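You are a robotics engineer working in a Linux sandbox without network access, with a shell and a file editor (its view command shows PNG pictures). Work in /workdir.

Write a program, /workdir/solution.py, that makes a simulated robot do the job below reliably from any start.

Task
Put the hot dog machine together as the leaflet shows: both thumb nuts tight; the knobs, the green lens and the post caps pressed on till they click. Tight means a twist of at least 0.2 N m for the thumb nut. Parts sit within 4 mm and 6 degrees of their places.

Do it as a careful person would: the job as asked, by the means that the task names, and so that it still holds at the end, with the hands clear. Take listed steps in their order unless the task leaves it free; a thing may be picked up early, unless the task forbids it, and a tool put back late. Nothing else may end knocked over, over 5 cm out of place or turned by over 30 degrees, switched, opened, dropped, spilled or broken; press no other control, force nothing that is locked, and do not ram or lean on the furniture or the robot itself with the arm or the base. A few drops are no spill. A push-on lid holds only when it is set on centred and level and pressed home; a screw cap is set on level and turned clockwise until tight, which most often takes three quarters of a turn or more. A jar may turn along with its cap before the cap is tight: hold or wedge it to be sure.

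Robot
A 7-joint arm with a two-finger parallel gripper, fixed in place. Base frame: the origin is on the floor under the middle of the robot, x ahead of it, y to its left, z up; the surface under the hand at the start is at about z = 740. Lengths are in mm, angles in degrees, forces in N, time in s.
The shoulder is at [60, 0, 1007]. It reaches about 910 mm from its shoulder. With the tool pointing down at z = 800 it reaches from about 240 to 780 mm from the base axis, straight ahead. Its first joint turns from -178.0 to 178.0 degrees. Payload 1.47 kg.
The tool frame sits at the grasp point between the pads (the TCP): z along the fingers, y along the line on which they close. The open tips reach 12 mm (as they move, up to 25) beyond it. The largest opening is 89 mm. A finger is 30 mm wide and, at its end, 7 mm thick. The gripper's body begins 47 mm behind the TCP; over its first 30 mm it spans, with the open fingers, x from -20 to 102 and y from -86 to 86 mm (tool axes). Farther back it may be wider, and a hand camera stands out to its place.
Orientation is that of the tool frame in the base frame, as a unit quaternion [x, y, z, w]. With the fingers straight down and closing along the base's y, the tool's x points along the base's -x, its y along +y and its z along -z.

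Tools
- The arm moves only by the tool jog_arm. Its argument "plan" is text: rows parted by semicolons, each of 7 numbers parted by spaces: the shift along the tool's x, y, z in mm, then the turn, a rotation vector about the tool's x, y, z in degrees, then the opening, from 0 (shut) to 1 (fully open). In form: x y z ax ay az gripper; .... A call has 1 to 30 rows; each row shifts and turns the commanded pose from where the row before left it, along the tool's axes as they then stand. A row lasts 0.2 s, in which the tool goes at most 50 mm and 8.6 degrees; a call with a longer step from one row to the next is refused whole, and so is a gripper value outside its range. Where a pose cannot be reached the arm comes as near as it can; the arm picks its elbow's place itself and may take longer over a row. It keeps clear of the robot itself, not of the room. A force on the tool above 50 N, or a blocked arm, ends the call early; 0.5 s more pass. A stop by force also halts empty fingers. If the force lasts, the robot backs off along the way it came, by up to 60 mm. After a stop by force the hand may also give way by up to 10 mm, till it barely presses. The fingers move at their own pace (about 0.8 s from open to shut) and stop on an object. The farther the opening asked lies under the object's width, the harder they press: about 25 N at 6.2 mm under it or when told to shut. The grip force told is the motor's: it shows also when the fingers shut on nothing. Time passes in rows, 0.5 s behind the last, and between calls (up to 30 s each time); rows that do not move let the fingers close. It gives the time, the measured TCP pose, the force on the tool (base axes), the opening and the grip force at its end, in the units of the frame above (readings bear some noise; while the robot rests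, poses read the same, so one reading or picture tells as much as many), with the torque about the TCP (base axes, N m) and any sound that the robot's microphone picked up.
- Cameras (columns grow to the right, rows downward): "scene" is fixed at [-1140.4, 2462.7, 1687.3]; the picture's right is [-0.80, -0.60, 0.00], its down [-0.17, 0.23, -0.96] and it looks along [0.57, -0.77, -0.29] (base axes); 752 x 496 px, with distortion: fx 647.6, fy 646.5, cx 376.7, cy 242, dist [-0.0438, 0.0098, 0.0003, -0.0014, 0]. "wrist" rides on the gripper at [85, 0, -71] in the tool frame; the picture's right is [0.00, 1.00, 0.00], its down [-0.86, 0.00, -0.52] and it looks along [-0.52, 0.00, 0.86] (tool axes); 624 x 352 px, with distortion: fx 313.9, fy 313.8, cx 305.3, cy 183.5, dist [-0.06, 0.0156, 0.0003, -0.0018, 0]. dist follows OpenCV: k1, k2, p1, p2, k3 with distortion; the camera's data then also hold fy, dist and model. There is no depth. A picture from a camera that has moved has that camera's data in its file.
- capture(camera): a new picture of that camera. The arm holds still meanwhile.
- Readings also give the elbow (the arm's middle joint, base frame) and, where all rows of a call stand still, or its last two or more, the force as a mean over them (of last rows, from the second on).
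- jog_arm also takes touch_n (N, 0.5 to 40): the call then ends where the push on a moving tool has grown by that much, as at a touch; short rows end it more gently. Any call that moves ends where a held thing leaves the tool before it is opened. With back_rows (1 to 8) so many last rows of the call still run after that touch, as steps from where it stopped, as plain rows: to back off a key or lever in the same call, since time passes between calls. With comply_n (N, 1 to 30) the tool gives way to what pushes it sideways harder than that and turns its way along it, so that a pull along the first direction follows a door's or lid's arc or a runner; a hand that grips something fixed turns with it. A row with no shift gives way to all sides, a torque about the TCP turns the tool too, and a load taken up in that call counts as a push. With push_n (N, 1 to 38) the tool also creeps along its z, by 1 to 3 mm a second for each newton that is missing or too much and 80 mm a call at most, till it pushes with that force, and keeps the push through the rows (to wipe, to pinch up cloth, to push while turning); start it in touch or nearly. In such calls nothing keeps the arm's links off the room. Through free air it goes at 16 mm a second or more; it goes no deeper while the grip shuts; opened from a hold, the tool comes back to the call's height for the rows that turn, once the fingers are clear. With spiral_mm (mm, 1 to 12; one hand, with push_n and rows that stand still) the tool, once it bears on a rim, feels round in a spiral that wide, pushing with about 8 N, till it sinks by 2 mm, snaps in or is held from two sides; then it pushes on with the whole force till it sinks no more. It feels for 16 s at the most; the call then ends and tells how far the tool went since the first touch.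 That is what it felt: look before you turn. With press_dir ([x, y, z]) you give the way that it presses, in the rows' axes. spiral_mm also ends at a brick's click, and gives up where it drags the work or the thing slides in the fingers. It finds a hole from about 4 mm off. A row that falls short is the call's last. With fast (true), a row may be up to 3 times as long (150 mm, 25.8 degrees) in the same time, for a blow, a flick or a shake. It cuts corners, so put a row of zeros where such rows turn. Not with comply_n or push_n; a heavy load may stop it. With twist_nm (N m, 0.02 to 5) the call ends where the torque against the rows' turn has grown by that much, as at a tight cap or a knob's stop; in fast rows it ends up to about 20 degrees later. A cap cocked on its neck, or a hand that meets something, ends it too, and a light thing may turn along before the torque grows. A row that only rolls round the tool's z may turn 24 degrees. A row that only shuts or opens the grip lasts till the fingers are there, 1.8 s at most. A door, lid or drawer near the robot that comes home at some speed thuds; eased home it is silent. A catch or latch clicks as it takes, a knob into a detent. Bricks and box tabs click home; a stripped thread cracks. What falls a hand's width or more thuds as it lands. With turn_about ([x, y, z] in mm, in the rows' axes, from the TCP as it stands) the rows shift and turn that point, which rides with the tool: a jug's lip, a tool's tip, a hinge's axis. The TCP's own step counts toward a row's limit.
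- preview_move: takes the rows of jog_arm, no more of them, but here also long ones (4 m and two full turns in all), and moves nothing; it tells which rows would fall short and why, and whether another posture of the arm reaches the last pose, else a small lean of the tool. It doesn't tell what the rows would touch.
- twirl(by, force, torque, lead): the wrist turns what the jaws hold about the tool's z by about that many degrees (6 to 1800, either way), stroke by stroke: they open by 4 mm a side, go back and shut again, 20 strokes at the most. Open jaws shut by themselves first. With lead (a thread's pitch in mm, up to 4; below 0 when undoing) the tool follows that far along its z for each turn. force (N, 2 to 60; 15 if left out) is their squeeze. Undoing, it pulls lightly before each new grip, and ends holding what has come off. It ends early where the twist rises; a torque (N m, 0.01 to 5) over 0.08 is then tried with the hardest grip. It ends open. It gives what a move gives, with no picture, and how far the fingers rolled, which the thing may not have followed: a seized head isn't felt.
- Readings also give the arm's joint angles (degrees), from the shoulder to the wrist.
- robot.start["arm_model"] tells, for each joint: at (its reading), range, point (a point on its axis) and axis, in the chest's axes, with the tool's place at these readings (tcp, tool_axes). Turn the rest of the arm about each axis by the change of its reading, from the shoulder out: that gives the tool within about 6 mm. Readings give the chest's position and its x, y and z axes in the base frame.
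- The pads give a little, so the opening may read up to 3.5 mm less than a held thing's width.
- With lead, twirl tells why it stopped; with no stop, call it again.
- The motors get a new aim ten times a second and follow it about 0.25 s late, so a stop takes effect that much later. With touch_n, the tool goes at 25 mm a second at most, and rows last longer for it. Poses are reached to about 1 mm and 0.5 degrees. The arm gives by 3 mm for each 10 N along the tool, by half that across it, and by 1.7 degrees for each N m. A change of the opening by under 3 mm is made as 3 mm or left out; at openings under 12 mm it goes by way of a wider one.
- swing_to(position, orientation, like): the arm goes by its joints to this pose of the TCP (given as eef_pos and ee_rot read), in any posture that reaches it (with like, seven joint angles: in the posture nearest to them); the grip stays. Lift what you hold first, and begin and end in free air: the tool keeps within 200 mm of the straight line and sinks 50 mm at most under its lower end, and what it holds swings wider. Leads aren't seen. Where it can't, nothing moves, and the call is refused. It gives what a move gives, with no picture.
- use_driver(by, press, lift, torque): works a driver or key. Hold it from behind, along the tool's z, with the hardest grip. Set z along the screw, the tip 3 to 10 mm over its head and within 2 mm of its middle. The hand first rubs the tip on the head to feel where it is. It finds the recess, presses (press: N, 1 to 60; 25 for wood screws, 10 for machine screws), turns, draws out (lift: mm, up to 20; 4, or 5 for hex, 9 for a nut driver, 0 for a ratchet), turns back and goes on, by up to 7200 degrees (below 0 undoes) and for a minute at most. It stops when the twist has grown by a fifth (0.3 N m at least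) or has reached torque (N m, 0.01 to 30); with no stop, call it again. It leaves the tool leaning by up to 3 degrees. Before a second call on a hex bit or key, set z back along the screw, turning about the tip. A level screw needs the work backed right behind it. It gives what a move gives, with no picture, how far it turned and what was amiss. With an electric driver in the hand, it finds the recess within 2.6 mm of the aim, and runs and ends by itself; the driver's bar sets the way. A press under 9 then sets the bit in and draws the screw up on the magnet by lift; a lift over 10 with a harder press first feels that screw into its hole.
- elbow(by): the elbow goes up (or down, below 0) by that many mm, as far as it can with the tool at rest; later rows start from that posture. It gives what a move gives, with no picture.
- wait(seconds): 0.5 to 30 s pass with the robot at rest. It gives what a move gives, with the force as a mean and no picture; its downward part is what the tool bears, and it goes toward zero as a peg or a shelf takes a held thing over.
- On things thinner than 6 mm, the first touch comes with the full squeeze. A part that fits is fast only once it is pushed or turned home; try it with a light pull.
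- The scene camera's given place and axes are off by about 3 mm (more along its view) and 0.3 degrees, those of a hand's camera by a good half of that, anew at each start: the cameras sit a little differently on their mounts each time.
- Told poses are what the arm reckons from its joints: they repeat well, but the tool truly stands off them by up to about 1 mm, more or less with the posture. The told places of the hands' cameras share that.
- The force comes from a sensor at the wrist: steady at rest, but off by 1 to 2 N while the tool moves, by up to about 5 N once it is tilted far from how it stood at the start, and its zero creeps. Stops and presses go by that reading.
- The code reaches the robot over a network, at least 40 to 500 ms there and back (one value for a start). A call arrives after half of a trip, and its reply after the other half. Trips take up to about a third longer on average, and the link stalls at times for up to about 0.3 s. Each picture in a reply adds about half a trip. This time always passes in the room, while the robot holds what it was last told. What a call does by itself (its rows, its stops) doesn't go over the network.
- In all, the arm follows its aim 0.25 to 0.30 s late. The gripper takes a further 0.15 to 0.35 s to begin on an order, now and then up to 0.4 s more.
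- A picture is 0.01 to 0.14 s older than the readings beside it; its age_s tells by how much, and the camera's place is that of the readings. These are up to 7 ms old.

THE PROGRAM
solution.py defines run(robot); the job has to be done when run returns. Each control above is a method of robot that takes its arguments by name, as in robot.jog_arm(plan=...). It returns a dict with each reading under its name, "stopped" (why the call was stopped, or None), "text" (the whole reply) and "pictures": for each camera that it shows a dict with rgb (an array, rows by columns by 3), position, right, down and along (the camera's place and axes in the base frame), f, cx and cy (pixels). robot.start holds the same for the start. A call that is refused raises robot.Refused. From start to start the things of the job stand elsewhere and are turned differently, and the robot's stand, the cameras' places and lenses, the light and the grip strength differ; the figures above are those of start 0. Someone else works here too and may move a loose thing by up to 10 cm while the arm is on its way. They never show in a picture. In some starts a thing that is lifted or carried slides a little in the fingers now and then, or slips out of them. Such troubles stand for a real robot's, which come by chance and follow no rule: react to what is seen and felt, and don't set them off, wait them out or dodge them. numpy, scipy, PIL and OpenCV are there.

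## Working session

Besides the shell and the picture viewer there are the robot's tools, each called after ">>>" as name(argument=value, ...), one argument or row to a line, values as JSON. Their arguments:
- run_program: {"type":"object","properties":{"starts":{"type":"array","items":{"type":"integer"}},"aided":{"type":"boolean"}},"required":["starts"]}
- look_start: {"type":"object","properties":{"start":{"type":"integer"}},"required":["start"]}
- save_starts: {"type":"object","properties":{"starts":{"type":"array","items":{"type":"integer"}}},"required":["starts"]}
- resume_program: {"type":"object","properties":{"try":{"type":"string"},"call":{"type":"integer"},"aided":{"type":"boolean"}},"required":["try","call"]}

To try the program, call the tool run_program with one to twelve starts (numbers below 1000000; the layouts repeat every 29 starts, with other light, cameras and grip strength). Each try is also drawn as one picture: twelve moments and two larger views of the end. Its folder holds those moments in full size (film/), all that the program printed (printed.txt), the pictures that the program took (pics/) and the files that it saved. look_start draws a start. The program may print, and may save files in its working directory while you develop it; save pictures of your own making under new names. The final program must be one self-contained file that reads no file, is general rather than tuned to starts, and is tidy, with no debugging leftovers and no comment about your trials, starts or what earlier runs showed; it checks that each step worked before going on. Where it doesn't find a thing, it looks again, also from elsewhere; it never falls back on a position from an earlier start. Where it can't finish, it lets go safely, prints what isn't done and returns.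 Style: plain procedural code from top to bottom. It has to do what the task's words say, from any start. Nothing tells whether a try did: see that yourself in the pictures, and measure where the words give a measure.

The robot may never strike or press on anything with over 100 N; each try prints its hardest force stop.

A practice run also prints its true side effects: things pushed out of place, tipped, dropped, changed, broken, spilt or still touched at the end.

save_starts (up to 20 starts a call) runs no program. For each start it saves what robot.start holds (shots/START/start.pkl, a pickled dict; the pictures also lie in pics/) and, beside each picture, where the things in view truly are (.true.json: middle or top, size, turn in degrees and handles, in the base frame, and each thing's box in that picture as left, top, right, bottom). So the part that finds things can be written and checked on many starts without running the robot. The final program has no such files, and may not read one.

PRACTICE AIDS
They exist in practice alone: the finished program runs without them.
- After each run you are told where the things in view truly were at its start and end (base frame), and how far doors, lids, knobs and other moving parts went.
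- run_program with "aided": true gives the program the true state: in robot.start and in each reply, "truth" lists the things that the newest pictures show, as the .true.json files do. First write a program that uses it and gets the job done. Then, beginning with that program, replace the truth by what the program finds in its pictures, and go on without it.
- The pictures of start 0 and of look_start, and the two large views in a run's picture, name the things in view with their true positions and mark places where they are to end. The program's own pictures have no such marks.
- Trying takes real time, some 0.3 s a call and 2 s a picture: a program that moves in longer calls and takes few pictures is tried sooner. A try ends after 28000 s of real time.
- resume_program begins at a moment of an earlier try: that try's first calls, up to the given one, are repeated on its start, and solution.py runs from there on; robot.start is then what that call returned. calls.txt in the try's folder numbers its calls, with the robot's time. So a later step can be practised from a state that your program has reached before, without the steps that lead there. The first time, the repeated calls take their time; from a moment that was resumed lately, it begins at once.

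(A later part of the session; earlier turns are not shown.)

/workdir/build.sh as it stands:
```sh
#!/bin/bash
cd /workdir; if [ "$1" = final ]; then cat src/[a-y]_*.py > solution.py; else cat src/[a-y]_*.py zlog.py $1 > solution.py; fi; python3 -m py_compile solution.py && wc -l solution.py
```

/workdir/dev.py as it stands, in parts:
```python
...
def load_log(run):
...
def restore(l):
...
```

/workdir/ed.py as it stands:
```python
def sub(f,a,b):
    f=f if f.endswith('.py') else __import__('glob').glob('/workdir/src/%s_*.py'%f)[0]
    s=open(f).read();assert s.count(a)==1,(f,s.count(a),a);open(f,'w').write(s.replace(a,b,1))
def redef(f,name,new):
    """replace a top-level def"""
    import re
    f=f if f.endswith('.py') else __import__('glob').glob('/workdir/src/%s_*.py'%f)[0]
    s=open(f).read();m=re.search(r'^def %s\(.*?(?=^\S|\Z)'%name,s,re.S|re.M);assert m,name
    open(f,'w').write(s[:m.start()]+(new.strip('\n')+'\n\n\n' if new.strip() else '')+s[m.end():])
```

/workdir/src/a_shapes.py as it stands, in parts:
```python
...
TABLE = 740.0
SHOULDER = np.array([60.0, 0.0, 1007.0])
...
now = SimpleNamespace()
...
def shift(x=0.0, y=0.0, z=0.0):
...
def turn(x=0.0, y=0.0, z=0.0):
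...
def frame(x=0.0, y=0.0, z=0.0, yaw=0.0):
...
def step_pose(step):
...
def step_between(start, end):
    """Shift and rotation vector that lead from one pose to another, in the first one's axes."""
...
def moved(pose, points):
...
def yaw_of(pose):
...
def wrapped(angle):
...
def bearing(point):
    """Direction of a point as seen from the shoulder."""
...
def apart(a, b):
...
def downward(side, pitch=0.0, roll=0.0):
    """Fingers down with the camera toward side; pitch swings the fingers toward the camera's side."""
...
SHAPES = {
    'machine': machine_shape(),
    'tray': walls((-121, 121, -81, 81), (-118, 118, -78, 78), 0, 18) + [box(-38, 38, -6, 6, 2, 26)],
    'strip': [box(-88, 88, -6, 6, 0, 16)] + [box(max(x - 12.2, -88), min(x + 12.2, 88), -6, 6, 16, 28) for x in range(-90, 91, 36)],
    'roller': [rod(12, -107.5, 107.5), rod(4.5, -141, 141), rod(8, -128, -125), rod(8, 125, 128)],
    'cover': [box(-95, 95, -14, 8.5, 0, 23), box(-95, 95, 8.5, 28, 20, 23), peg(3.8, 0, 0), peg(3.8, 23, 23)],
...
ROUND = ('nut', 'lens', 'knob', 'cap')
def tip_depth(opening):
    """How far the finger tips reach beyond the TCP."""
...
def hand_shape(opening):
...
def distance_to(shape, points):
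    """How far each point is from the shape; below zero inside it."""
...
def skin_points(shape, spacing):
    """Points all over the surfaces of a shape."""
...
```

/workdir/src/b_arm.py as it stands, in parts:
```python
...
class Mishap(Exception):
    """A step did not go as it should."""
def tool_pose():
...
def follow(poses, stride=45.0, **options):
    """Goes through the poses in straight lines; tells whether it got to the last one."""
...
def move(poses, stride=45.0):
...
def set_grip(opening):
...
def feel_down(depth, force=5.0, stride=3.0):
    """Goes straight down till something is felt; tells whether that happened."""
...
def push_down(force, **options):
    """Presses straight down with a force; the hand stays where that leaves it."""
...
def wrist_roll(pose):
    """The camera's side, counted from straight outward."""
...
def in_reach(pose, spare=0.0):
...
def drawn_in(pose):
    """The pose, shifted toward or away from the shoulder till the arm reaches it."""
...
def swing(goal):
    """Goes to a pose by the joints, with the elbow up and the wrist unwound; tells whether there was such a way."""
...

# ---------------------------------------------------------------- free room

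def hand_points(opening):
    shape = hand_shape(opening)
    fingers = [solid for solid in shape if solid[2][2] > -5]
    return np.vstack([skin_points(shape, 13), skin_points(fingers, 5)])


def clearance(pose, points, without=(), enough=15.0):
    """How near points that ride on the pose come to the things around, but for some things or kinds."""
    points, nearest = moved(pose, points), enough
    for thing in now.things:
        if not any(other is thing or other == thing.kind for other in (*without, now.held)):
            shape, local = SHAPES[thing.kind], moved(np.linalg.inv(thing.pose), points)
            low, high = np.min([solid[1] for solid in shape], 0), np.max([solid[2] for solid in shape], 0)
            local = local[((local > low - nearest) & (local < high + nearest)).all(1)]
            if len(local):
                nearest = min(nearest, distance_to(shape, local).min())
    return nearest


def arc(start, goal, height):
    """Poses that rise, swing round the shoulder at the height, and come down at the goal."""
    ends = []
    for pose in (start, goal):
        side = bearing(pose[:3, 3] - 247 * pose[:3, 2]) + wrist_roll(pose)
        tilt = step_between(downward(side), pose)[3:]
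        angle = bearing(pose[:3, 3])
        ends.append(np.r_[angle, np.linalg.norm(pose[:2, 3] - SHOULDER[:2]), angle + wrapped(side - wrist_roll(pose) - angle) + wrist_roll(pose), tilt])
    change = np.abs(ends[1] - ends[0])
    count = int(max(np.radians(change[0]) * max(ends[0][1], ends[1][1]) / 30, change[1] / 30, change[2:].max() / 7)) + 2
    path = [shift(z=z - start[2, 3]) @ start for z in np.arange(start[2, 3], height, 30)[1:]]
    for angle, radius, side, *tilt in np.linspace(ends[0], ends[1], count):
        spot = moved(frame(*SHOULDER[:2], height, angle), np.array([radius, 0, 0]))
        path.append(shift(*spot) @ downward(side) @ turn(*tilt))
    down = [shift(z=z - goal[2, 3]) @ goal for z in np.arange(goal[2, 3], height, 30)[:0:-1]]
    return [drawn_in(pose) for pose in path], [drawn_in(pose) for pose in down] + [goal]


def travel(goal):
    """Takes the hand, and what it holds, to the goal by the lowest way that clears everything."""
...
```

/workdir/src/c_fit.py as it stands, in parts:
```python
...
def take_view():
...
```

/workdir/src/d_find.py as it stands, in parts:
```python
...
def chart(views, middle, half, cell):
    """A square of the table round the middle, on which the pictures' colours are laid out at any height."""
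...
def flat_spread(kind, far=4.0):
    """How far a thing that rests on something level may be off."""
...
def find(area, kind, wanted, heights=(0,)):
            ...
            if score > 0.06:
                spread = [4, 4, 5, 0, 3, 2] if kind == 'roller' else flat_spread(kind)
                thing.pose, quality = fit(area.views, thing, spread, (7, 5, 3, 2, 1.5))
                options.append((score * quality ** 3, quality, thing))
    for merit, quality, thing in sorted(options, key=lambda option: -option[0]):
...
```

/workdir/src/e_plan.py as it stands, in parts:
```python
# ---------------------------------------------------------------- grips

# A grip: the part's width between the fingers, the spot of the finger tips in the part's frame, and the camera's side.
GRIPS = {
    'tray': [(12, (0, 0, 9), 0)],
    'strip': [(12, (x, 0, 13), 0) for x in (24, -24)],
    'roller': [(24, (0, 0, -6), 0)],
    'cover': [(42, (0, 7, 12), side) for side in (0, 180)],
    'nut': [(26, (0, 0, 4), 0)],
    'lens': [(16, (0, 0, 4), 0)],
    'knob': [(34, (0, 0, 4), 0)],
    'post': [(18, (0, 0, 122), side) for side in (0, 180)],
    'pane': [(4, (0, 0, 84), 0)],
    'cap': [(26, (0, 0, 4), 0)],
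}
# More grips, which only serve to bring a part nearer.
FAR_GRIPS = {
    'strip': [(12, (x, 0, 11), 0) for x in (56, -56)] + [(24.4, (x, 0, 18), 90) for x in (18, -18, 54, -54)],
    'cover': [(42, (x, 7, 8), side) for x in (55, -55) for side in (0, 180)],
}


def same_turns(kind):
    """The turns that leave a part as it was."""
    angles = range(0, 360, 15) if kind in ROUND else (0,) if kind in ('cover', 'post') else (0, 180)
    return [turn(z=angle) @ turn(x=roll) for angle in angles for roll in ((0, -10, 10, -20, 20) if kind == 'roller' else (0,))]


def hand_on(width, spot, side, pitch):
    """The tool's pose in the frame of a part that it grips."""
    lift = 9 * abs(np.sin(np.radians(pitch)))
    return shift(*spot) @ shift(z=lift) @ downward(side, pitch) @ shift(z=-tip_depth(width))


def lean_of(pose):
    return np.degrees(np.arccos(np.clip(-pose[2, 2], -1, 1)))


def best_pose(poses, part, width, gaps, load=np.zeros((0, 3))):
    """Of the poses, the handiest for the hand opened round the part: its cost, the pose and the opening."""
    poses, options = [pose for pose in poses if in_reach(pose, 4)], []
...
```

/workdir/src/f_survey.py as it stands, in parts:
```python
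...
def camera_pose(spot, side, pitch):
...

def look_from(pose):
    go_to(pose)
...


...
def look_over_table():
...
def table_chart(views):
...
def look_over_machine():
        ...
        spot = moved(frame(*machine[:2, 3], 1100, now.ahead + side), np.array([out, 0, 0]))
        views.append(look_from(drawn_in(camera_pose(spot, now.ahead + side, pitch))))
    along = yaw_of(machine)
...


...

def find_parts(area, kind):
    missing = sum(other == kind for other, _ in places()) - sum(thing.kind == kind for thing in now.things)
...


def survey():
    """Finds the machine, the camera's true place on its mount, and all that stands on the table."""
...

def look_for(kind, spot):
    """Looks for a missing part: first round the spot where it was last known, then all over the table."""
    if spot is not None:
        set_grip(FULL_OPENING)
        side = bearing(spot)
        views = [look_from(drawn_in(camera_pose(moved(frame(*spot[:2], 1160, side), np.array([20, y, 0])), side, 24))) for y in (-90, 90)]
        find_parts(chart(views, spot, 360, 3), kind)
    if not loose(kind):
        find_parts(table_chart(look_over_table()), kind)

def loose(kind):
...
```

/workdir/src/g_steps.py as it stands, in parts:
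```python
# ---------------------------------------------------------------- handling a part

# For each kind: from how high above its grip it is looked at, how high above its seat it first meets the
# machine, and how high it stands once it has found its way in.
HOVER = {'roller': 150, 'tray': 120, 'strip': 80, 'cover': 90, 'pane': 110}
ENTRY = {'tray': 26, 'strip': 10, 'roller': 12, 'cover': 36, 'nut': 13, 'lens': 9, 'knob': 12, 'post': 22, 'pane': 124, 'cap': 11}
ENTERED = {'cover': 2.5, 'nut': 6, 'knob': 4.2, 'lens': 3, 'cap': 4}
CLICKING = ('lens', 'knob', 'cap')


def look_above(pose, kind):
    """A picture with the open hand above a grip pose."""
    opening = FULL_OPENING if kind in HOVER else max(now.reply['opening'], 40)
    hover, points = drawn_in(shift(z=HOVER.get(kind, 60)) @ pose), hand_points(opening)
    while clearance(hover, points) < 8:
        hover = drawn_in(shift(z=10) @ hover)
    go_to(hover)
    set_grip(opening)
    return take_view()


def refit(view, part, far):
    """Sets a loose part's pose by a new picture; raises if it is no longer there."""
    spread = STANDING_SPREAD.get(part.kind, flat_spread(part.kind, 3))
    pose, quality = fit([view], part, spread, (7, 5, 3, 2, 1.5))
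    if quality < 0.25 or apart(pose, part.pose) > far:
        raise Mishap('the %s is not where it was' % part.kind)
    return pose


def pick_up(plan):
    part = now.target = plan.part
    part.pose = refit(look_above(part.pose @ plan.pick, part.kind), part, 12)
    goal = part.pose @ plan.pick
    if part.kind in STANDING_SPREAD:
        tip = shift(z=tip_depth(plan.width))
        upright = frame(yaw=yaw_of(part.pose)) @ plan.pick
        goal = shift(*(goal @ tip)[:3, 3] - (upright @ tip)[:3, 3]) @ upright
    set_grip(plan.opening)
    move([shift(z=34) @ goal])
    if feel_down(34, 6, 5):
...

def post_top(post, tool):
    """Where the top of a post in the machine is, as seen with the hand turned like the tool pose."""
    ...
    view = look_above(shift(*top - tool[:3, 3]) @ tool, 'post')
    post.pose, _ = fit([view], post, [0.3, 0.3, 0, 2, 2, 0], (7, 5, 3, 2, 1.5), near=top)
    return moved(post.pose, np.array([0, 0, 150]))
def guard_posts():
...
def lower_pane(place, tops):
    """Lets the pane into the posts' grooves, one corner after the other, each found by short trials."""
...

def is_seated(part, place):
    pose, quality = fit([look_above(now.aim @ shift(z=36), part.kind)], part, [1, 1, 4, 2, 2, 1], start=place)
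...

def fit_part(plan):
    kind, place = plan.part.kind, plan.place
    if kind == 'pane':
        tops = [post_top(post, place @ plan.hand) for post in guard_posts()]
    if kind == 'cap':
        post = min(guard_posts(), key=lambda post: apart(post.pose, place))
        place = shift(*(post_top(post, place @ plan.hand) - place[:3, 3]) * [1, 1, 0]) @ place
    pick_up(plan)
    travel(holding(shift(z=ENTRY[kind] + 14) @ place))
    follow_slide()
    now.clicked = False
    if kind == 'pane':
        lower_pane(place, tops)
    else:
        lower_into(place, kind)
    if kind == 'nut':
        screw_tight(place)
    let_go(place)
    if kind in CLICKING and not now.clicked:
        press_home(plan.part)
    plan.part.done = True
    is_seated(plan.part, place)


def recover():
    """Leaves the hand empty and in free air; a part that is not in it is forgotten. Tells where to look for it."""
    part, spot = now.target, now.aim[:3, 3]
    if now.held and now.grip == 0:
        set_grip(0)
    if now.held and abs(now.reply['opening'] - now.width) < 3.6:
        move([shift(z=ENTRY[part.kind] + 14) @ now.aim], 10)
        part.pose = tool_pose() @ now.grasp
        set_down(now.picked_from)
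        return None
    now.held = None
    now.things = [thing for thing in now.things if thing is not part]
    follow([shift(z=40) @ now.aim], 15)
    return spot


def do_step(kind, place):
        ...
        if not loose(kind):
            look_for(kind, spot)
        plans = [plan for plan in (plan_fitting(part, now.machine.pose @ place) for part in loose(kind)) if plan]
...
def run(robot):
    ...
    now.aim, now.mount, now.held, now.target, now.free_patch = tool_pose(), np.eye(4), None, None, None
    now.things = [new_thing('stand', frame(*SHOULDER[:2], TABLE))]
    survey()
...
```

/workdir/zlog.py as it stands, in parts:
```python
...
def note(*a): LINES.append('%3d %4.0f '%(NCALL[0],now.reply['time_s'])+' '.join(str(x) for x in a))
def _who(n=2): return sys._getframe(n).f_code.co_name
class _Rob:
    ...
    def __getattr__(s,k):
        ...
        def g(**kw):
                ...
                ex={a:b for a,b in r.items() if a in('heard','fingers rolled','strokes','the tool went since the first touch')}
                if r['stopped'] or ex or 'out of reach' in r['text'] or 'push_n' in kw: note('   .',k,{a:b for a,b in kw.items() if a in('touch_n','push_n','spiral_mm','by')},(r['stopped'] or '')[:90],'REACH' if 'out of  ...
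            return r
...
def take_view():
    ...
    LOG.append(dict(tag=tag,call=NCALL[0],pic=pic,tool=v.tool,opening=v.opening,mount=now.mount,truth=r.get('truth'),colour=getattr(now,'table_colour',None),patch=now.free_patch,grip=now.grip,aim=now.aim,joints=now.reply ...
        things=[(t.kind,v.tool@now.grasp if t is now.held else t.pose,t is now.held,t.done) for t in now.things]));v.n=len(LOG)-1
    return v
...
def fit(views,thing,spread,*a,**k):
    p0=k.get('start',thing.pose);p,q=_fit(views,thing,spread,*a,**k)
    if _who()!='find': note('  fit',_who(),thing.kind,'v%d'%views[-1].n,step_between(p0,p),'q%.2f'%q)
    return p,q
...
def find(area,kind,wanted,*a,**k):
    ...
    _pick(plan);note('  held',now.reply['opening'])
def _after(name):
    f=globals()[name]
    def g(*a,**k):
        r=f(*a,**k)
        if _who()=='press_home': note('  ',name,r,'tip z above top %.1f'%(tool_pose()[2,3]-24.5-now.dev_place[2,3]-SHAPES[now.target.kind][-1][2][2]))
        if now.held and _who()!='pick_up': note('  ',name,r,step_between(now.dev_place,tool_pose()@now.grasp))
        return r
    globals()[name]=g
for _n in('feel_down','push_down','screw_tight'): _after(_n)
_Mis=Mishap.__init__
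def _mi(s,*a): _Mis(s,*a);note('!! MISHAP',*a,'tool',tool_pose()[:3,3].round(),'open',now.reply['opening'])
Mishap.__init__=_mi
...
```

```bash
cd /workdir && cp -r src tmp/src_before_rework && python3 - <<'E'
from ed import *
s=open('src/a_shapes.py').read()
s+='''@lru_cache(None)
def skin_of(kind):
    return skin_points(SHAPES[kind], 6)


@lru_cache(None)
def bounds(kind):
    return skin_of(kind).min(0), skin_of(kind).max(0)


def middle_of(kind, pose):
    return moved(pose, np.mean(bounds(kind), 0))


def resting(kind, pose, height=TABLE):
    """The pose, raised or lowered till the thing's lowest point is at the height."""
    return shift(z=height - moved(pose, skin_of(kind))[:, 2].min()) @ pose


'''
open('src/a_shapes.py','w').write(s)
s=open('src/b_arm.py').read()
i=s.index('# ---------------------------------------------------------------- free room')
s=s[:i]+'''# ---------------------------------------------------------------- free room

@lru_cache(None)
def hand_points(opening):
    shape = hand_shape(opening)
    fingers = [solid for solid in shape if solid[2][2] > -5]
    return np.vstack([skin_points(shape, 13), skin_points(fingers, 5)])


def clearance(pose, points, without=(), enough=15.0):
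    """How near points that ride on the pose come to the things around, but for some things or kinds."""
    points, nearest = moved(pose, points), enough
    for thing in now.things:
        if not any(other is thing or other == thing.kind for other in (*without, now.held)):
            local, (low, high) = moved(np.linalg.inv(thing.pose), points), bounds(thing.kind)
            local = local[((local > low - nearest) & (local < high + nearest)).all(1)]
            if len(local):
                nearest = min(nearest, distance_to(SHAPES[thing.kind], local).min())
    return nearest


def over_table(pose, opening):
    """How high the finger tips are over the table; the rest of the hand has to keep farther off."""
    points = hand_points(opening)
    return (moved(pose, points)[:, 2] - 0.1 * (tip_depth(opening) - points[:, 2])).min() - TABLE


def cells_of(points):
    return tuple(np.clip(points[:, :2] / 5 + 250, 0, 499).astype(int).T)


def height_map():
    """How high the things reach within 20 mm of each 5 mm cell of the table."""
    heights = np.full((500, 500), TABLE + 12, np.float32)
    for thing in now.things:
        if thing is not now.held and thing.kind != 'stand':
            points = moved(thing.pose, skin_of(thing.kind))
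            np.maximum.at(heights, cells_of(points), points[:, 2])
    return cv2.dilate(heights, cv2.getStructuringElement(cv2.MORPH_ELLIPSE, (9, 9)))


def arc(start, goal, bulge):
    """Poses that swing round the shoulder from the start to the goal, bulging aside by so much on the way."""
    ends = []
    for pose in (start, goal):
        angle, side = bearing(pose[:3, 3]), yaw_of(pose)
        roll = wrist_roll(pose) + wrapped(side - wrist_roll(pose) - angle)
        ends.append(np.r_[angle, np.linalg.norm(pose[:2, 3] - SHOULDER[:2]), pose[2, 3], roll, step_between(downward(side), pose)[3:]])
    change, chord = np.abs(ends[1] - ends[0]), goal[:3, 3] - start[:3, 3]
    aside = bulge * np.array([-chord[1], chord[0], 0]) / (apart(start, goal) + 1)
    count = int(max((apart(start, goal) + abs(bulge)) / 16, (change[0] + change[3:].max()) / 6.5)) + 2
    path = []
    for share, (angle, radius, z, roll, *tilt) in zip(np.linspace(0, np.pi, count), np.linspace(ends[0], ends[1], count)):
        spot = moved(frame(*SHOULDER[:2], z, angle), np.array([radius, 0, 0])) + aside * np.sin(share)
        path.append(drawn_in(shift(*spot) @ downward(bearing(spot) + roll) @ turn(*tilt)))
    return path


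def lifted(path, points, heights):
    """The path, lifted till the points that ride on it clear the height map."""
    rise = np.array([(heights[cells_of(cloud)] + 20 - cloud[:, 2]).max() for cloud in (moved(pose, points) for pose in path)])
    rise[[0, -1]] = np.maximum(rise[[0, -1]], 0)
    levels = np.array([pose[2, 3] for pose in path]) + (rise if now.held else np.maximum(rise, 0))
    steps = np.abs(np.subtract.outer(*[np.arange(len(path))] * 2))
    levels = (levels - 10 * np.maximum(steps - (1 if now.held else 3), 0)).max(1)
    return [drawn_in(shift(z=level - pose[2, 3]) @ pose) for pose, level in zip(path, levels)]


def exposure(path):
    """A way counts for more the higher it takes a load, and it has to keep over the table."""
    spots = np.array([pose[:3, 3] for pose in path])
    outside = np.array([max(-cv2.pointPolygonTest(now.outline, spot[:2].tolist(), True), 0) for spot in spots])
    return (np.linalg.norm(np.diff(spots, axis=0), axis=1) * (spots[:, 2] - TABLE + 30 * outside)[1:]).sum()


def travel(goal):
    """Takes the hand to the goal; what it holds is carried low and slowly, round tall things rather than over them."""
    points, heights = hand_points(round(now.reply['opening'])), height_map()
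    if now.held:
        points = np.vstack([points, moved(now.grasp, skin_of(now.held.kind))])
        path = min((lifted(arc(now.aim, goal, bulge), points, heights) for bulge in (0, 70, -70, 140, -140, 210, -210)), key=exposure)
        move(path + [goal], 24)
    else:
        move(lifted(arc(now.aim, goal, 0), points, heights) + [goal])


def go_to(goal):
    """Takes the empty hand to the goal and sets the arm's posture there."""
    travel(goal)
    if abs(wrapped(now.reply['joint angles'][2])) > 8:
        swing(goal)


'''
open('src/b_arm.py','w').write(s)

open('src/e_plan.py','w').write('''# ---------------------------------------------------------------- grips

# Where a part is gripped: its width there, the middle of the grip in the part's frame, and the camera's side.
SITES = {
    'tray': [(12, (0, 0, 16), 0)],
    'strip': [(12, (x, 0, 21), 0) for x in (24, -24)],
    'roller': [(24, (x, 0, 0), 0) for x in (0, 25, -25)],
    'cover': [(42, (0, 7, 21), side) for side in (0, 180)],
    'nut': [(25.4, (0, 0, 7.2), 0)],
    'lens': [(16, (0, 0, 5.4), 0)],
    'knob': [(33.6, (0, 0, 7.2), 0)],
    'post': [(18, (0, 0, 130), side) for side in (0, 180)],
    'pane': [(4, (0, 0, 92), 0)],
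    'cap': [(25, (0, 0, 7.2), 0)],
}
# More sites, which only serve to bring a part nearer or to set it upright.
SPARE_SITES = {
    'strip': [(12, (x, 0, 19), 0) for x in (56, -56)] + [(24.4, (x, 0, 22), 90) for x in (18, -18, 54, -54)],
    'roller': [(24, (x, 0, 0), 0) for x in (50, -50)],
    'cover': [(42, (x, 7, 21), side) for x in (55, -55) for side in (0, 180)],
    'post': [(18, (0, 0, z), side) for z in (100, 130) for side in (0, 90, 180, 270)],
}
# How high above its seat a part first meets the machine, and how high it stands once it has found its way in.
ENTRY = {'tray': 26, 'strip': 10, 'roller': 12, 'cover': 36, 'nut': 13, 'lens': 9, 'knob': 12, 'post': 22, 'pane': 124, 'cap': 11}
ENTERED = {'nut': 6, 'knob': 4, 'lens': 4, 'cap': 2.5}
PAD = np.stack(np.meshgrid(np.arange(-12.5, 13), [1], np.arange(-30, -2)), -1).reshape(-1, 3)


def same_turns(kind):
    """The turns that leave a part as it was."""
    angles = range(0, 360, 15) if kind in ROUND else (0,) if kind in ('cover', 'post') else (0, 180)
    return [turn(z=angle) @ turn(x=roll) for angle in angles for roll in ((0, -10, 10, -20, 20) if kind == 'roller' else (0,))]


def lean_of(pose):
    return np.degrees(np.arccos(np.clip(-pose[2, 2], -1, 1)))


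def tilt_of(pose):
    return 180 - lean_of(pose)


@lru_cache(None)
def grips_at(kind, site, pitch):
    """The grips on a site at one pitch: their cost, the tool's pose in the part's frame, and the gaps that leave the part free."""
    (width, spot, side), grips = site, []
    pads = [PAD * [1, s * (width / 2 - 0.35), 1] + [0, 0, tip_depth(width)] for s in (-1, 1)]
    for bite, aside in product((8, 6.7, 5.4, 3.6, 2, 0.5), (0, 9, -9)):
        hand = shift(*spot) @ downward(side, pitch) @ shift(aside, 0, bite - tip_depth(width))
        area = min((distance_to(SHAPES[kind], moved(hand, pad)) < 0).sum() for pad in pads)
        gaps = [gap for gap in (8, 5, 3.5, 2.2) if area > 9 and distance_to(SHAPES[kind], moved(hand, hand_points(width + 2 * gap))).min() > 0.5]
        if gaps:
            grips.append((70 / area ** 0.5 + (8 - bite) / 3 + abs(aside) / 4 + abs(spot[0]) / 5, hand, gaps))
    return grips


def best_pose(poses, part, width, gaps, floor, load=np.zeros((0, 3))):
    """Of the poses, the handiest for the hand opened round the part: its cost, the pose and the opening."""
    ranked = [((wrist_roll(pose) / 130) ** 2 + lean_of(pose) / 4 + now.chance.uniform(0, now.daring), pose)
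              for pose in poses if lean_of(pose) < 62 and in_reach(pose, 4) and over_table(pose, width) > floor]
    best = None
    for (cost, pose), gap in product(sorted(ranked, key=lambda option: option[0]), gaps):
        cost += 10 / (gap + 0.5) if gap > 2 else 0
        if not best or cost + 1.5 < best[0]:
            room = clearance(pose, np.vstack([hand_points(width + 2 * gap), load]), [part])
            if room > 0.3 and (not best or cost + 12 / (1 + room) < best[0]):
                best = cost + 12 / (1 + room), pose, width + 2 * gap
    return best


def best_put(part, hand, width, targets, on_table):
    """The handiest of the targets for a part in this grip: its cost and the part's pose."""
    rise = shift(z=ENTERED.get(part.kind, 0) + 1.5)
    load = moved(np.linalg.inv(hand), skin_of(part.kind) if on_table else np.zeros((0, 3)))
    put = best_pose([rise @ target @ hand for target in targets], part, width, (1.5,), -3, load)
    return put and (put[0], np.linalg.inv(rise) @ put[1] @ np.linalg.inv(hand))


def plan_grip(part, targets, on_table):
    """The handiest grip that suits both the part where it lies and one of the targets."""
    picks, options, best = [part.pose @ same for same in same_turns(part.kind)], [], None
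    for site, pitch in product(SITES[part.kind] + SPARE_SITES.get(part.kind, []) * on_table, np.arange(-180, 180, 7.5)):
        leans = [min(lean_of(pose @ downward(site[2], pitch)) for pose in poses) for poses in (picks, targets)]
        if leans[0] < 54 and leans[1] < (61 if on_table else 31):
            options += [(cost + sum(leans) / 4, cost, site[0], hand, gaps) for cost, hand, gaps in grips_at(part.kind, site, pitch)]
    for least, cost, width, hand, gaps in sorted(options, key=lambda option: option[0]):
        if best and least + 7 > best.cost:
            break
        pick = best_pose([pose @ hand for pose in picks], part, width, gaps, 1.2)
        put = pick and best_put(part, hand, width, targets, on_table)
        if put and (not best or cost + pick[0] + put[0] < best.cost):
            best = SimpleNamespace(cost=cost + pick[0] + put[0], part=part, width=width, opening=pick[2], hand=hand,
                                   pick=np.linalg.inv(part.pose) @ pick[1], place=put[1])
    return best


def plan_fitting(part, place):
    return plan_grip(part, [place @ same for same in same_turns(part.kind)], False)


def table_spots(kind, tilts=(0,)):
    """Poses for a part on the patch of table that the tray has left free."""
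    return [resting(kind, now.free_patch @ frame(x, 0, 0, angle) @ (turn(x=tilt) if kind == 'strip' else turn(y=tilt)))
            for x, angle, tilt in product((0, -50, 50), range(0, 360, 30), tilts)]


def plan_setting_down(part):
    """A plan that brings the part nearer and upright, or so near upright that it falls so; one on its head goes on its side first."""
    choices = [(0,)] + [(12, -12)] * (part.kind == 'strip') + [(12, -12), (24, -24)] * (part.kind in ROUND)
    if part.kind in ROUND and tilt_of(part.pose) > 115:
        choices = [(90, -90), (100, -100)]
    return next(filter(None, (plan_grip(part, table_spots(part.kind, tilts), True) for tilts in choices)), None)


def places():
    """Where the parts belong in the machine's frame, in the order of the leaflet."""
    return ([('tray', frame(z=50))]
            + [('strip', frame(s * 135.3, 0, 75, 90)) for s in (-1, 1)]
            + [('roller', frame(0, y, 95)) for y in range(-72, 73, 36)]
            + [('cover', frame(s * 150.6, 0, 85, s * 90)) for s in (-1, 1)]
            + [('nut', frame(s * 150.6, 0, 108)) for s in (-1, 1)]
            + [('lens', frame(0, -138, 54))]
            + [('knob', frame(s * 60, -138, 57)) for s in (-1, 1)]
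            + [('post', frame(s * 148, -113, 55, 90 + s * 90)) for s in (-1, 1)]
            + [('pane', frame(0, -113, 81))]
            + [('cap', frame(s * 148, -113, 196.4)) for s in (-1, 1)])


''')
E
grep -n "GRIPS" src/*.py
```

```text
src/d_find.py:98:    if kind in GRIPS and raised < 30:
src/f_survey.py:92:    for kind in GRIPS:
```

```bash
cd /workdir && python3 - <<'E'
from ed import *
sub('d',"if kind in GRIPS and raised < 30:","if kind in SITES and raised < 30:")
sub('f',"    for kind in GRIPS:\n        find_parts(area, kind)\n","    for kind in SITES:\n        find_parts(area, kind)\n    now.outline = cv2.convexHull(np.vstack([moved(thing.pose, skin_of(thing.kind))[:, :2] for thing in now.things[1:]]).astype(np.float32))\n")
redef('d','new_thing','''
def new_thing(kind, pose, square=True):
    """A thing is square when it rests upright and level on the table or in its holder."""
    return SimpleNamespace(kind=kind, pose=pose, square=square, examined=False, done=False)
''')
sub('d',"""                spread = [4, 4, 5, 0, 3, 2] if kind == 'roller' else flat_spread(kind)
                thing.pose, quality = fit(area.views, thing, spread, (7, 5, 3, 2, 1.5))
""","""                thing.pose, quality = fit(area.views, thing, flat_spread(kind))
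""")
redef('f','find_parts','''
def missing(kind):
    return sum(other == kind for other, _ in places()) - sum(thing.kind == kind for thing in now.things)


def find_parts(area, kind):
    if missing(kind) and kind in LOOKS:
        find(area, kind, missing(kind), (0, 12) if kind == 'roller' else (0,))
''')
redef('f','look_from','''
def look_from(pose, opening=FULL_OPENING):
    """A picture from the pose, or from as much higher as leaves the hand room."""
    while clearance(drawn_in(pose), hand_points(opening)) < 10:
        pose = shift(z=10) @ pose
    go_to(drawn_in(pose))
    if now.grip != opening:
        set_grip(opening)
    return take_view()


def look_at(spot, distance):
    """Pictures of a spot from above and from two sides."""
    views = []
    for side, pitch in ((100, 0), (0, 22), (-100, 0)):
        axes = downward(bearing(spot) + side, pitch)
        views.append(look_from(camera_pose(spot - distance * (axes @ turn(y=-22))[:3, 2], bearing(spot) + side, pitch)))
    return views
''')
sub('f',"look_from(drawn_in(camera_pose(spot, now.ahead + side, pitch)))","look_from(camera_pose(spot, now.ahead + side, pitch))")
redef('f','look_for','''
def look_for(kind, spot):
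    """Looks for a missing part round the spot where it was last known, or else all over the table."""
    if spot is None:
        find_parts(table_chart(look_over_table()), kind)
    else:
        find_parts(chart(look_at(np.r_[spot[:2], TABLE], 400), spot, 300, 3), kind)
''')
s=open('src/g_steps.py').read()
a=s.index('def post_top');b=s.index('def is_seated')
keep=s[a:b]
open('src/g_steps.py','w').write('''# ---------------------------------------------------------------- handling a part

# From how far back a long part is looked at before it is gripped.
HOVER = {'roller': 150, 'tray': 120, 'strip': 80, 'cover': 90, 'pane': 110}
# Other poses that a part could be mistaken for from afar, in its own frame.
LIKENESSES = {'cover': [shift(y=14) @ turn(z=180)], 'roller': [shift(z=12), shift(z=-12), turn(y=4), turn(y=-4)]}
CLICKING = ('lens', 'knob', 'cap')


def look_above(pose, kind):
    """A picture with the open hand drawn back from a grip pose."""
    return look_from(pose @ shift(z=-HOVER.get(kind, 60)), FULL_OPENING if kind in HOVER else 50)


def refit(view, part, start):
    """A loose part's pose by a new picture, and how well it fits there."""
    if part.kind in STANDING_SPREAD and part.square:
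        return fit([view], part, STANDING_SPREAD[part.kind], start=start)
    return fit([view], part, [3, 3, 0, 0, 0, 1.5], start=start, pivot=shift(*middle_of(part.kind, start)))


def confirm(view, part, far, likenesses=()):
    """Sets a loose part's pose by a new picture; raises if it does not lie as it was thought to."""
    pose, quality = refit(view, part, part.pose)
    if quality < 0.3 or apart(pose, part.pose) > far or any(refit(view, part, pose @ other)[1] > quality + 0.08 for other in likenesses):
        raise Mishap('the %s is not where it was' % part.kind)
    part.pose = pose


def pick_up(plan):
    part = now.target = plan.part
    confirm(look_above(part.pose @ plan.pick, part.kind), part, 12, [] if part.examined else LIKENESSES.get(part.kind, []))
    goal = part.pose @ plan.pick
    if part.kind in STANDING_SPREAD and part.square:
        tip, upright = shift(z=tip_depth(plan.width)), frame(yaw=yaw_of(part.pose)) @ plan.pick
        goal = shift(*(goal @ tip)[:3, 3] - (upright @ tip)[:3, 3]) @ upright
    set_grip(plan.opening)
    travel(shift(z=34) @ goal)
    if feel_down(34, 6, 5):
        if tool_pose()[2, 3] > goal[2, 3] + 2.5:
            raise Mishap('the fingers met something beside the %s' % part.kind)
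        move([shift(z=1) @ now.aim])
    confirm(take_view(), part, 5)
    set_grip(0)
    if abs(now.reply['opening'] - plan.width) > 3.6:
        set_grip(plan.opening)
        raise Mishap('the fingers missed the %s' % part.kind)
    offset = step_between(tool_pose(), part.pose @ plan.pick) * [1, 0, 1, 0, 1, 0]
    now.held, now.width, now.grasp = part, plan.width, step_pose(offset) @ np.linalg.inv(plan.hand)
    now.origin = part.pose @ plan.pick @ np.linalg.inv(plan.hand)
    move([shift(z=16) @ now.aim], 8)


def holding(pose):
    """The tool's pose that puts the held part at a pose."""
    return pose @ np.linalg.inv(now.grasp)


def height_above(place):
    return (tool_pose() @ now.grasp)[2, 3] - place[2, 3]


def still_held():
    return abs(now.reply['opening'] - now.width) < 3.6


def check_hold():
    if not still_held():
        raise Mishap('the %s slipped out of the fingers' % now.held.kind)


def follow_slide():
    """Sees whether the held part has slid in the fingers, and allows for that; the widest parts are left to touch."""
    check_hold()
    if now.held.kind in ('tray', 'roller', 'pane'):
        return
    view, options = take_view(), []
    pads = view.tool @ shift(z=tip_depth(now.width) - 8)
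    for drop in (0, 4, 8):
        pose, quality = fit([view], now.held, [2, 0, 2, 0, 3, 0], (5, 3, 2, 1.5), start=shift(z=-drop) @ view.tool @ now.grasp, pivot=pads)
        options.append((quality - 0.1 * (drop > 0), np.linalg.inv(view.tool) @ pose))
    quality, grasp = max(options, key=lambda option: option[0])
    if quality < 0.3:
        raise Mishap('the %s has turned in the fingers' % now.held.kind)
    if now.held.kind == 'post' or np.abs(step_between(now.grasp, grasp)).max() > 1.5:
        now.grasp = grasp


def let_go(pose):
    """Opens the fingers as far as there is room, leaving the part at a pose, and draws them off."""
    part = now.held
    gaps = [gap for gap in (4, 3) if clearance(now.aim, hand_points(now.width + 2 * gap)) > 1]
    set_grip(now.width + 2 * max(gaps, default=1.8))
    part.pose, now.held = pose, None
    top = moved(pose, skin_of(part.kind))[:, 2].max()
    move([shift(z=max(top + 10 - TABLE - over_table(now.aim, now.width), 10)) @ now.aim], 12)


def set_down(pose):
    travel(holding(shift(z=22) @ pose))
    check_hold()
    feel_down(30, 3, 3)
    let_go(pose)


def lower_into(place, kind):
    """Lowers the held part by touch, and feels round for the way in if it stops short."""
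    entered = ENTERED.get(kind, 0)
    for spiral in (3, 4, 6):
        follow_slide()
        move([holding(shift(z=ENTRY[kind] + 5) @ place)], 15)
        feel_down(ENTRY[kind] + 11, 5, 2)
        check_hold()
        if height_above(place) > entered + 2.5:
            push_down(10, spiral_mm=spiral)
            check_hold()
            follow_slide()
        if height_above(place) < (ENTRY[kind] + entered) / 2:
            return
        move([shift(z=12) @ now.aim, holding(shift(z=ENTRY[kind] + 14) @ place)], 8)
    raise Mishap('the %s did not go in' % kind)


def press_on(part):
    """Feels with the shut fingers whether the part sits as deep as it should, and presses it if it has to click or stands high."""
    x, y, _ = moved(np.linalg.inv(part.pose), now.aim[:3, 3] + tip_depth(0) * now.aim[:3, 2])
    spot = {'cover': (45, 0, 23), 'strip': (24 * np.sign(x), 0, 28), 'lens': (0, 0, 14.3)}.get(part.kind, (0, 0, bounds(part.kind)[1][2]))
    axes = shift(*-now.aim[:3, 3]) @ now.aim
    press = shift(*moved(part.pose, np.array(spot))) @ axes @ shift(np.clip(200 * axes[2, 0], -13, 13), 0, -tip_depth(0))
    set_grip(0)
    for force in (30, 38) if part.kind in CLICKING else (None, 12):
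        move([shift(z=ENTERED.get(part.kind, 0) + 9) @ press], 15)
        touched = feel_down(ENTERED.get(part.kind, 0) + 14, 4, 2)
        if touched and force:
            push_down(force)
        excess = tool_pose()[2, 3] - press[2, 3]
        move([shift(z=20) @ press], 15)
        if touched and abs(excess) < 2.6 and (now.clicked or part.kind not in CLICKING):
            return
    raise Mishap('the %s does not sit right' % part.kind)


def holds_twist():
    """Turns the nut on with the hardest grip, a little at a time; tells whether it takes the twist that is asked."""
    at_rest = now.reply['moment'][2]
    set_grip(0)
    for _ in range(10):
        jog([np.array([0, 0, 0, 0, 0, 1.5])])
        if now.reply['moment'][2] - at_rest > 0.225:
            return True
    return False


def screw_tight(nut):
    """Spins the nut down its stud till it resists, and on till it is tight."""
    side, turned = bearing(nut.pose[:3, 3]), 0

    def reach_round():
        set_grip(35)
        height = 3 + max(ENTERED['nut'] - turned / 360, 0)
        move([shift(*nut.pose[:3, 3] + [0, 0, height]) @ downward(side) @ shift(z=-tip_depth(26))], 10)

    travel(shift(*nut.pose[:3, 3] + [0, 0, 55]) @ downward(side))
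    for _ in range(9):
        reach_round()
        now.reply = now.robot.twirl(by=720 if turned < 2000 else 240, force=20, torque=0.3, lead=1.0)
        now.aim, now.grip = tool_pose(), now.reply['opening']
        turned += float(str(now.reply['fingers rolled']).split()[0])
        if now.reply['stopped'] or turned > 2300:
            reach_round()
            if holds_twist():
                set_grip(35)
                move([shift(z=24) @ now.aim], 12)
                return
    set_grip(35)
    raise Mishap('the nut did not get tight')


'''+keep+'''def fit_part(plan):
    part, place = plan.part, plan.place
    if part.kind == 'pane':
        tops = [post_top(post, place @ plan.hand) for post in guard_posts()]
    if part.kind == 'cap':
        post = min(guard_posts(), key=lambda post: apart(post.pose, place))
        place = shift(*(post_top(post, place @ plan.hand) - place[:3, 3]) * [1, 1, 0]) @ place
    pick_up(plan)
    travel(holding(shift(z=ENTRY[part.kind] + 16) @ place))
    now.clicked = False
    if part.kind == 'pane':
        lower_pane(place, tops)
    else:
        lower_into(place, part.kind)
    let_go(place)
    if part.kind == 'nut':
        screw_tight(part)
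    press_on(part)
    part.done, now.target = True, None


# ---------------------------------------------------------------- the job

def back_off():
    """After a mishap: finds out whether the part is still held, and draws the hand up."""
    if now.held:
        set_grip(0)
        now.held.pose = tool_pose() @ now.grasp
        now.held = now.held if still_held() else None
    follow([drawn_in(shift(z=25) @ now.aim)], 10)


def put_back():
    """Sets the held part down where it came from, or on the free patch if that was no good place."""
    part = now.held
    put = None if part.square else best_put(part, np.linalg.inv(now.grasp), now.width, table_spots(part.kind), True)
    set_down(put[1] if put else now.origin)


def find_again():
    """Empties the hand and sees where the part that was being handled lies now."""
    part = now.target
    if now.held:
        put_back()
    now.things = [thing for thing in now.things if thing is not part]
    look_for(part.kind, middle_of(part.kind, part.pose))
    now.target = None


def cheapest(plans):
    return min(filter(None, plans), key=lambda plan: plan.cost, default=None)


def do_step(kind, place):
    """Puts one part of the kind in its place, trying again and in other ways after mishaps; tells whether that worked."""
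    for attempt in range(12):
        now.daring = min(attempt, 5)
        try:
            if now.target:
                find_again()
            if not loose(kind):
                look_for(kind, None)
            parts = [part for part in loose(kind) if not part.square] or loose(kind)
            if parts and now.free_patch is None:
                now.free_patch = frame(*parts[0].pose[:2, 3], TABLE, yaw_of(parts[0].pose))
            plan = cheapest(plan_fitting(part, now.machine.pose @ place) for part in parts if part.square or kind in ('tray', 'roller'))
            if plan:
                fit_part(plan)
                return True
            plan = cheapest(map(plan_setting_down, parts))
            if not plan:
                return False
            pick_up(plan)
            set_down(plan.place)
        except Mishap as mishap:
            print('Trying again:', mishap)
            back_off()
    return False


def run(robot):
    now.robot, now.reply, now.grip, now.clicked, now.chance = robot, robot.start, FULL_OPENING, False, np.random.default_rng(0)
    now.aim, now.mount, now.held, now.target, now.free_patch = tool_pose(), np.eye(4), None, None, None
    now.things = [new_thing('stand', frame(*SHOULDER[:2], TABLE))]
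    survey()
    for kind, place in places():
        if not do_step(kind, place):
            print('Not done:', kind)
            break
    travel(drawn_in(shift(z=1100 - now.aim[2, 3]) @ now.aim))
''')
sub('g',"    x, y, _ = moved(np.linalg.inv(part.pose), now.aim[:3, 3] + tip_depth(0) * now.aim[:3, 2])\n","    x = moved(np.linalg.inv(part.pose), now.aim[:3, 3] + tip_depth(0) * now.aim[:3, 2])[0]\n")
sub('g',"""    post.pose, _ = fit([view], post, [0.3, 0.3, 0, 2, 2, 0], (7, 5, 3, 2, 1.5), near=top)""","""    post.pose, _ = fit([view], post, [0.3, 0.3, 0, 2, 2, 0], near=top)""")
E
cat > t33.py <<'E'
from dev import *
import sys
# offline planner + travel test over logged surveys
now.chance=np.random.default_rng(0);now.daring=0
for run in sys.argv[1:]:
    L=load_log(run);l=[x for x in L if x['tag'].startswith('look_above')][0];restore(l)
    for t in now.things: t.square=True;t.examined=False
    now.outline=cv2.convexHull(np.vstack([moved(t.pose,skin_of(t.kind))[:,:2] for t in now.things[1:]]).astype(np.float32))
    now.free_patch=[t for t in now.things if t.kind=='tray'][0].pose;print(run,now.machine.pose[:3,3])
    for kind,place in places():
        t0=time.time();parts=loose(kind)
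        if not parts: print(kind,'missing');continue
        p=cheapest(plan_fitting(q,now.machine.pose@place) for q in parts);tag=''
        if not p:
            p=cheapest(map(plan_setting_down,parts));tag='SETDOWN'
            if not p: print(kind,'NO PLAN',[q.pose[:3,3] for q in parts]);parts[0].done=True;continue
            tag+=' lean %.0f cost %.0f'%(lean_of(p.part.pose@p.pick),p.cost);p.part.pose=p.place;p=plan_fitting(p.part,now.machine.pose@place)
        t1=time.time();now.held=p.part;now.grasp=np.linalg.inv(p.hand);now.reply={'opening':p.width};now.aim=shift(z=16)@p.part.pose@p.pick
        out=[]
        def move(path,stride=45): out.append(path)
        travel(holding(shift(z=ENTRY[kind]+16)@p.place));P=np.array([q[:3,3] for q in out[0]]);now.held=None
        tip=(p.hand@shift(z=tip_depth(p.width)))[:3,3]
        print('%-6s cost %.0f open %.0f lean %2.0f %2.0f tip'%(kind,p.cost,p.opening,lean_of(p.part.pose@p.pick),lean_of(p.place@p.hand)),tip.round(1),'path %d len %.0f/%.0f top %.0f'%(len(P),np.linalg.norm(np.diff(P[:,:2],axis=0),axis=1).sum(),np.linalg.norm(P[0,:2]-P[-1,:2]),P[:,2].max()-(p.part.pose@p.pick)[2,3]),'t %.1f %.1f'%(t1-t0,time.time()-t1),tag)
        p.part.pose=p.place;p.part.done=True
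E
python3 t33.py 016_start0 016_start24
```

```text
016_start0 [408.4 116.6 740. ]Traceback (most recent call last):
  File "/workdir/t33.py", line 21, in <module>
    travel(holding(shift(z=ENTRY[kind]+16)@p.place));P=np.array([q[:3,3] for q in out[0]]);now.held=None
    ~~~~~~^^^^^^^^^^^^^^^^^^^^^^^^^^^^^^^^^^^^^^^^^^
  File "/workdir/src/b_arm.py", line 186, in travel
    move(path + [goal], 24)
    ~~~~^^^^^^^^^^^^^^^^^^^
  File "/workdir/src/b_arm.py", line 41, in move
    if not follow(poses, stride):
           ~~~~~~^^^^^^^^^^^^^^^
  File "/workdir/src/b_arm.py", line 37, in follow
    return jog(steps, **options)
  File "/workdir/src/b_arm.py", line 17, in jog
    plan = '; '.join(' '.join('%.3f' % value for value in (*row, now.grip / FULL_OPENING)) for row in rows)
  File "/workdir/src/b_arm.py", line 17, in <genexpr>
    plan = '; '.join(' '.join('%.3f' % value for value in (*row, now.grip / FULL_OPENING)) for row in rows)
                                                                 ^^^^^^^^
AttributeError: 'types.SimpleNamespace' object has no attribute 'grip'. Did you mean: 'grasp'?
```

```bash
cd /workdir && sed -i 's/        def move(path,stride=45): out.append(path)/        import dev;dev.move=lambda path,stride=45: out.append(path)/' t33.py && python3 t33.py 016_start0 016_start24
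```

```text
016_start0 [408.4 116.6 740. ]
tray   cost 7 open 28 lean  0  0 tip [ 0. -0.  8.] path 22 len 313/304 top 141 t 0.6 0.0 
strip  cost 14 open 28 lean  0  0 tip [24. -0. 13.] path 25 len 359/352 top 141 t 1.7 0.0 
strip  cost 14 open 28 lean  0  0 tip [24. -0. 13.] path 18 len 151/150 top 141 t 9.7 0.0 SETDOWN lean 15 cost 27
roller cost 12 open 34 lean  0  0 tip [ 0.  -0.  -6.7] path 25 len 282/263 top 111 t 1.2 0.0 
roller cost 17 open 34 lean  0  0 tip [ 0.  -0.  -3.6] path 27 len 320/308 top 125 t 2.8 0.0 
roller cost 17 open 34 lean  0  0 tip [ 0.  -0.  -3.6] path 29 len 361/354 top 128 t 2.2 0.0 
roller cost 14 open 40 lean  0 10 tip [ 0.  -0.  -6.7] path 32 len 406/402 top 128 t 1.1 0.0 
roller cost 18 open 40 lean 10 10 tip [ 0.  -0.  -6.7] path 27 len 255/252 top 129 t 0.9 0.0 
cover  cost 15 open 58 lean  0  0 tip [ 0.   7.  15.6] path 43 len 591/583 top 141 t 0.7 0.1 
cover  cost 14 open 58 lean  0  0 tip [ 0.   7.  14.3] path 30 len 367/363 top 141 t 0.0 0.0 
nut    cost 13 open 41 lean  0  0 tip [ 0.  -0.   1.8] path 58 len 754/752 top 141 t 0.3 0.1 
nut    cost 13 open 41 lean  0  0 tip [ 0.  -0.   1.8] path 33 len 421/420 top 141 t 0.1 0.0 
lens   cost 21 open 32 lean  0  0 tip [ 0.  -0.   1.8] path 42 len 534/498 top 95 t 0.3 0.0 
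knob   cost 13 open 50 lean  0  0 tip [ 0.  -0.   1.8] path 38 len 612/568 top 140 t 0.4 0.1 
knob   cost 14 open 50 lean  0  0 tip [ 0.  -0.   1.8] path 44 len 565/447 top 128 t 0.1 0.0 
post   cost 12 open 34 lean  0  0 tip [  0.  -0. 122.] path 47 len 449/448 top 132 t 0.4 0.1 
post   cost 11 open 34 lean  0  0 tip [  0.  -0. 122.] path 42 len 466/465 top 132 t 0.0 0.1 
pane   cost 6 open 20 lean  0  0 tip [ 0. -0. 84.] path 22 len 313/311 top 217 t 0.2 0.0 
cap    cost 14 open 41 lean  0  0 tip [ 0.  -0.   1.8] path 48 len 798/650 top 225 t 0.4 0.1 
cap    cost 14 open 41 lean  0  0 tip [ 0.  -0.   1.8] path 29 len 429/426 top 225 t 0.1 0.0 
016_start24 [399.68 192.85 740.  ]
tray   cost 7 open 28 lean  0  0 tip [ 0. -0.  8.] path 25 len 297/286 top 141 t 0.0 0.0 
strip  cost 34 open 28 lean 23 23 tip [-31.5  -0.   15.7] path 25 len 361/358 top 141 t 0.2 0.0 
strip  cost 14 open 28 lean  0  0 tip [24. -0. 13.] path 19 len 162/160 top 141 t 0.6 0.0 SETDOWN lean 30 cost 37
roller cost 11 open 34 lean  0  0 tip [ 0.  -0.  -6.7] path 27 len 333/320 top 111 t 1.9 0.0 
roller cost 17 open 31 lean  0 10 tip [ 0.  -0.  -6.7] path 33 len 415/411 top 116 t 9.2 0.1 
roller cost 15 open 40 lean  2 10 tip [ 0.  -0.  -6.7] path 31 len 385/379 top 137 t 3.4 0.1 
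roller cost 18 open 31 lean  0  0 tip [ 0.  -0.  -3.6] path 24 len 261/257 top 128 t 3.3 0.0 
roller cost 14 open 40 lean  0 10 tip [ 0.  -0.  -6.7] path 26 len 318/313 top 128 t 0.2 0.0 
cover  cost 14 open 58 lean  0  0 tip [ 0.   7.  14.3] path 61 len 736/733 top 141 t 0.0 0.1 
cover  cost 14 open 58 lean  0  0 tip [ 0.   7.  14.3] path 24 len 284/269 top 141 t 0.0 0.0 
nut    cost 13 open 41 lean  0  0 tip [ 0.  -0.   1.8] path 37 len 480/480 top 141 t 0.2 0.0 
nut    cost 13 open 41 lean  0  0 tip [ 0.  -0.   1.8] path 32 len 397/395 top 141 t 0.1 0.0 
lens   cost 28 open 32 lean  8  8 tip [ 0.3 -0.   3.4] path 40 len 538/463 top 92 t 0.2 0.0 
knob   cost 13 open 50 lean  0  0 tip [ 0.  -0.   1.8] path 52 len 628/589 top 128 t 0.2 0.1 
knob   cost 13 open 50 lean  0  0 tip [ 0.  -0.   1.8] path 51 len 606/572 top 95 t 0.1 0.1 
post   cost 12 open 34 lean  0  0 tip [  0.  -0. 122.] path 46 len 414/411 top 132 t 0.0 0.1 
post   cost 11 open 34 lean  0  0 tip [  0.  -0. 122.] path 37 len 469/466 top 132 t 0.0 0.1 
pane   cost 6 open 20 lean  0  0 tip [ 0. -0. 84.] path 21 len 296/292 top 217 t 0.0 0.0 
cap    cost 14 open 41 lean  0  0 tip [ 0.  -0.   1.8] path 51 len 875/775 top 225 t 0.2 0.1 
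cap    cost 14 open 41 lean  0  0 tip [ 0.  -0.   1.8] path 27 len 340/328 top 225 t 0.1 0.0 
```

```bash
cd /workdir && python3 - <<'E'
from ed import *
sub('e',"70 / area ** 0.5 + (8 - bite) / 3 + abs(aside) / 4","70 / area ** 0.5 + 0.7 * (8 - bite) + abs(aside) / 4")
redef('e','best_pose','''
def best_pose(poses, part, width, gaps, floor, load=np.zeros((0, 3))):
    """Of the poses, the handiest for the hand opened round the part: its cost, the pose and the opening."""
    ranked = [((wrist_roll(pose) / 130) ** 2 + lean_of(pose) / 4 + now.chance.uniform(0, now.daring), pose)
              for pose in poses if lean_of(pose) < 62 and in_reach(pose, 4) and over_table(pose, width) > floor]
    best = None
    for (cost, pose), gap in product(sorted(ranked, key=lambda option: option[0]), gaps):
        cost += 10 / (gap + 0.5) - 10 / (max(gaps) + 0.5)
        if not best or cost + 1 < best[0]:
            room = clearance(pose, np.vstack([hand_points(width + 2 * gap), load]), [part])
            if room > 0.3 and (not best or cost + 9 / (1 + room) < best[0]):
                best = cost + 9 / (1 + room), pose, width + 2 * gap
    return best
''')
sub('e',"least + 7 > best.cost","least + 5 > best.cost")
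s=open('zlog.py').read()
a=s.index('def _after');b=s.index('_Mis=')
s=s[:a]+'''def _after(name):
    f=globals()[name]
    def g(*a,**k):
        r=f(*a,**k)
        if _who()=='press_on': note('  ',name,r,'excess %.1f'%(tool_pose()[2,3]-sys._getframe(1).f_locals['press'][2,3]))
        if now.held and _who()!='pick_up': note('  ',name,r,step_between(now.dev_place,tool_pose()@now.grasp))
        if name=='holds_twist': note('  twist',r,now.reply['moment'],'z %.1f'%(tool_pose()[2,3]-25-now.dev_place[2,3]))
        return r
    globals()[name]=g
for _n in('feel_down','push_down','holds_twist'): _after(_n)
'''+s[b:]
s=s.replace("if _who()!='find': note('  fit',_who()","if _who() not in('find','settle','sift') and not(_who()=='follow_slide' and sys._getframe(1).f_locals['drop'] and q<.6) and _who(3)!='<genexpr>': note('  fit',_who()")
s=s.replace("        if r['stopped'] or ex or","        if r['stopped'] and not('touch_n' in kw and 'force on the tool changed' in r['stopped']) or ex or")
s=s.replace("t is now.held,t.done) for t in now.things]","t is now.held,t.done) for t in now.things],square=[t.square for t in now.things]")
open('zlog.py','w').write(s)
E
grep -n "r\['stopped'\]" zlog.py | cut -c1-150; python3 t33.py 016_start24 | grep roller; ./build.sh
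```

```text
20:                if r['stopped'] and not('touch_n' in kw and 'force on the tool changed' in r['stopped']) or ex or 'out of reach' in r['text'] or 'p
roller cost 9 open 34 lean  0  0 tip [ 0. -0. -8.] path 27 len 333/320 top 111 t 2.3 0.0 
roller cost 14 open 34 lean  0 10 tip [ 0. -0. -8.] path 33 len 415/411 top 116 t 8.7 0.1 
roller cost 12 open 40 lean  2 10 tip [ 0. -0. -8.] path 31 len 385/379 top 137 t 3.7 0.1 
roller cost 17 open 34 lean 10 10 tip [ 0. -0. -8.] path 25 len 305/300 top 129 t 3.5 0.0 
roller cost 13 open 40 lean  0 10 tip [ 0. -0. -8.] path 25 len 279/275 top 128 t 0.2 0.0 
1330 solution.py
```

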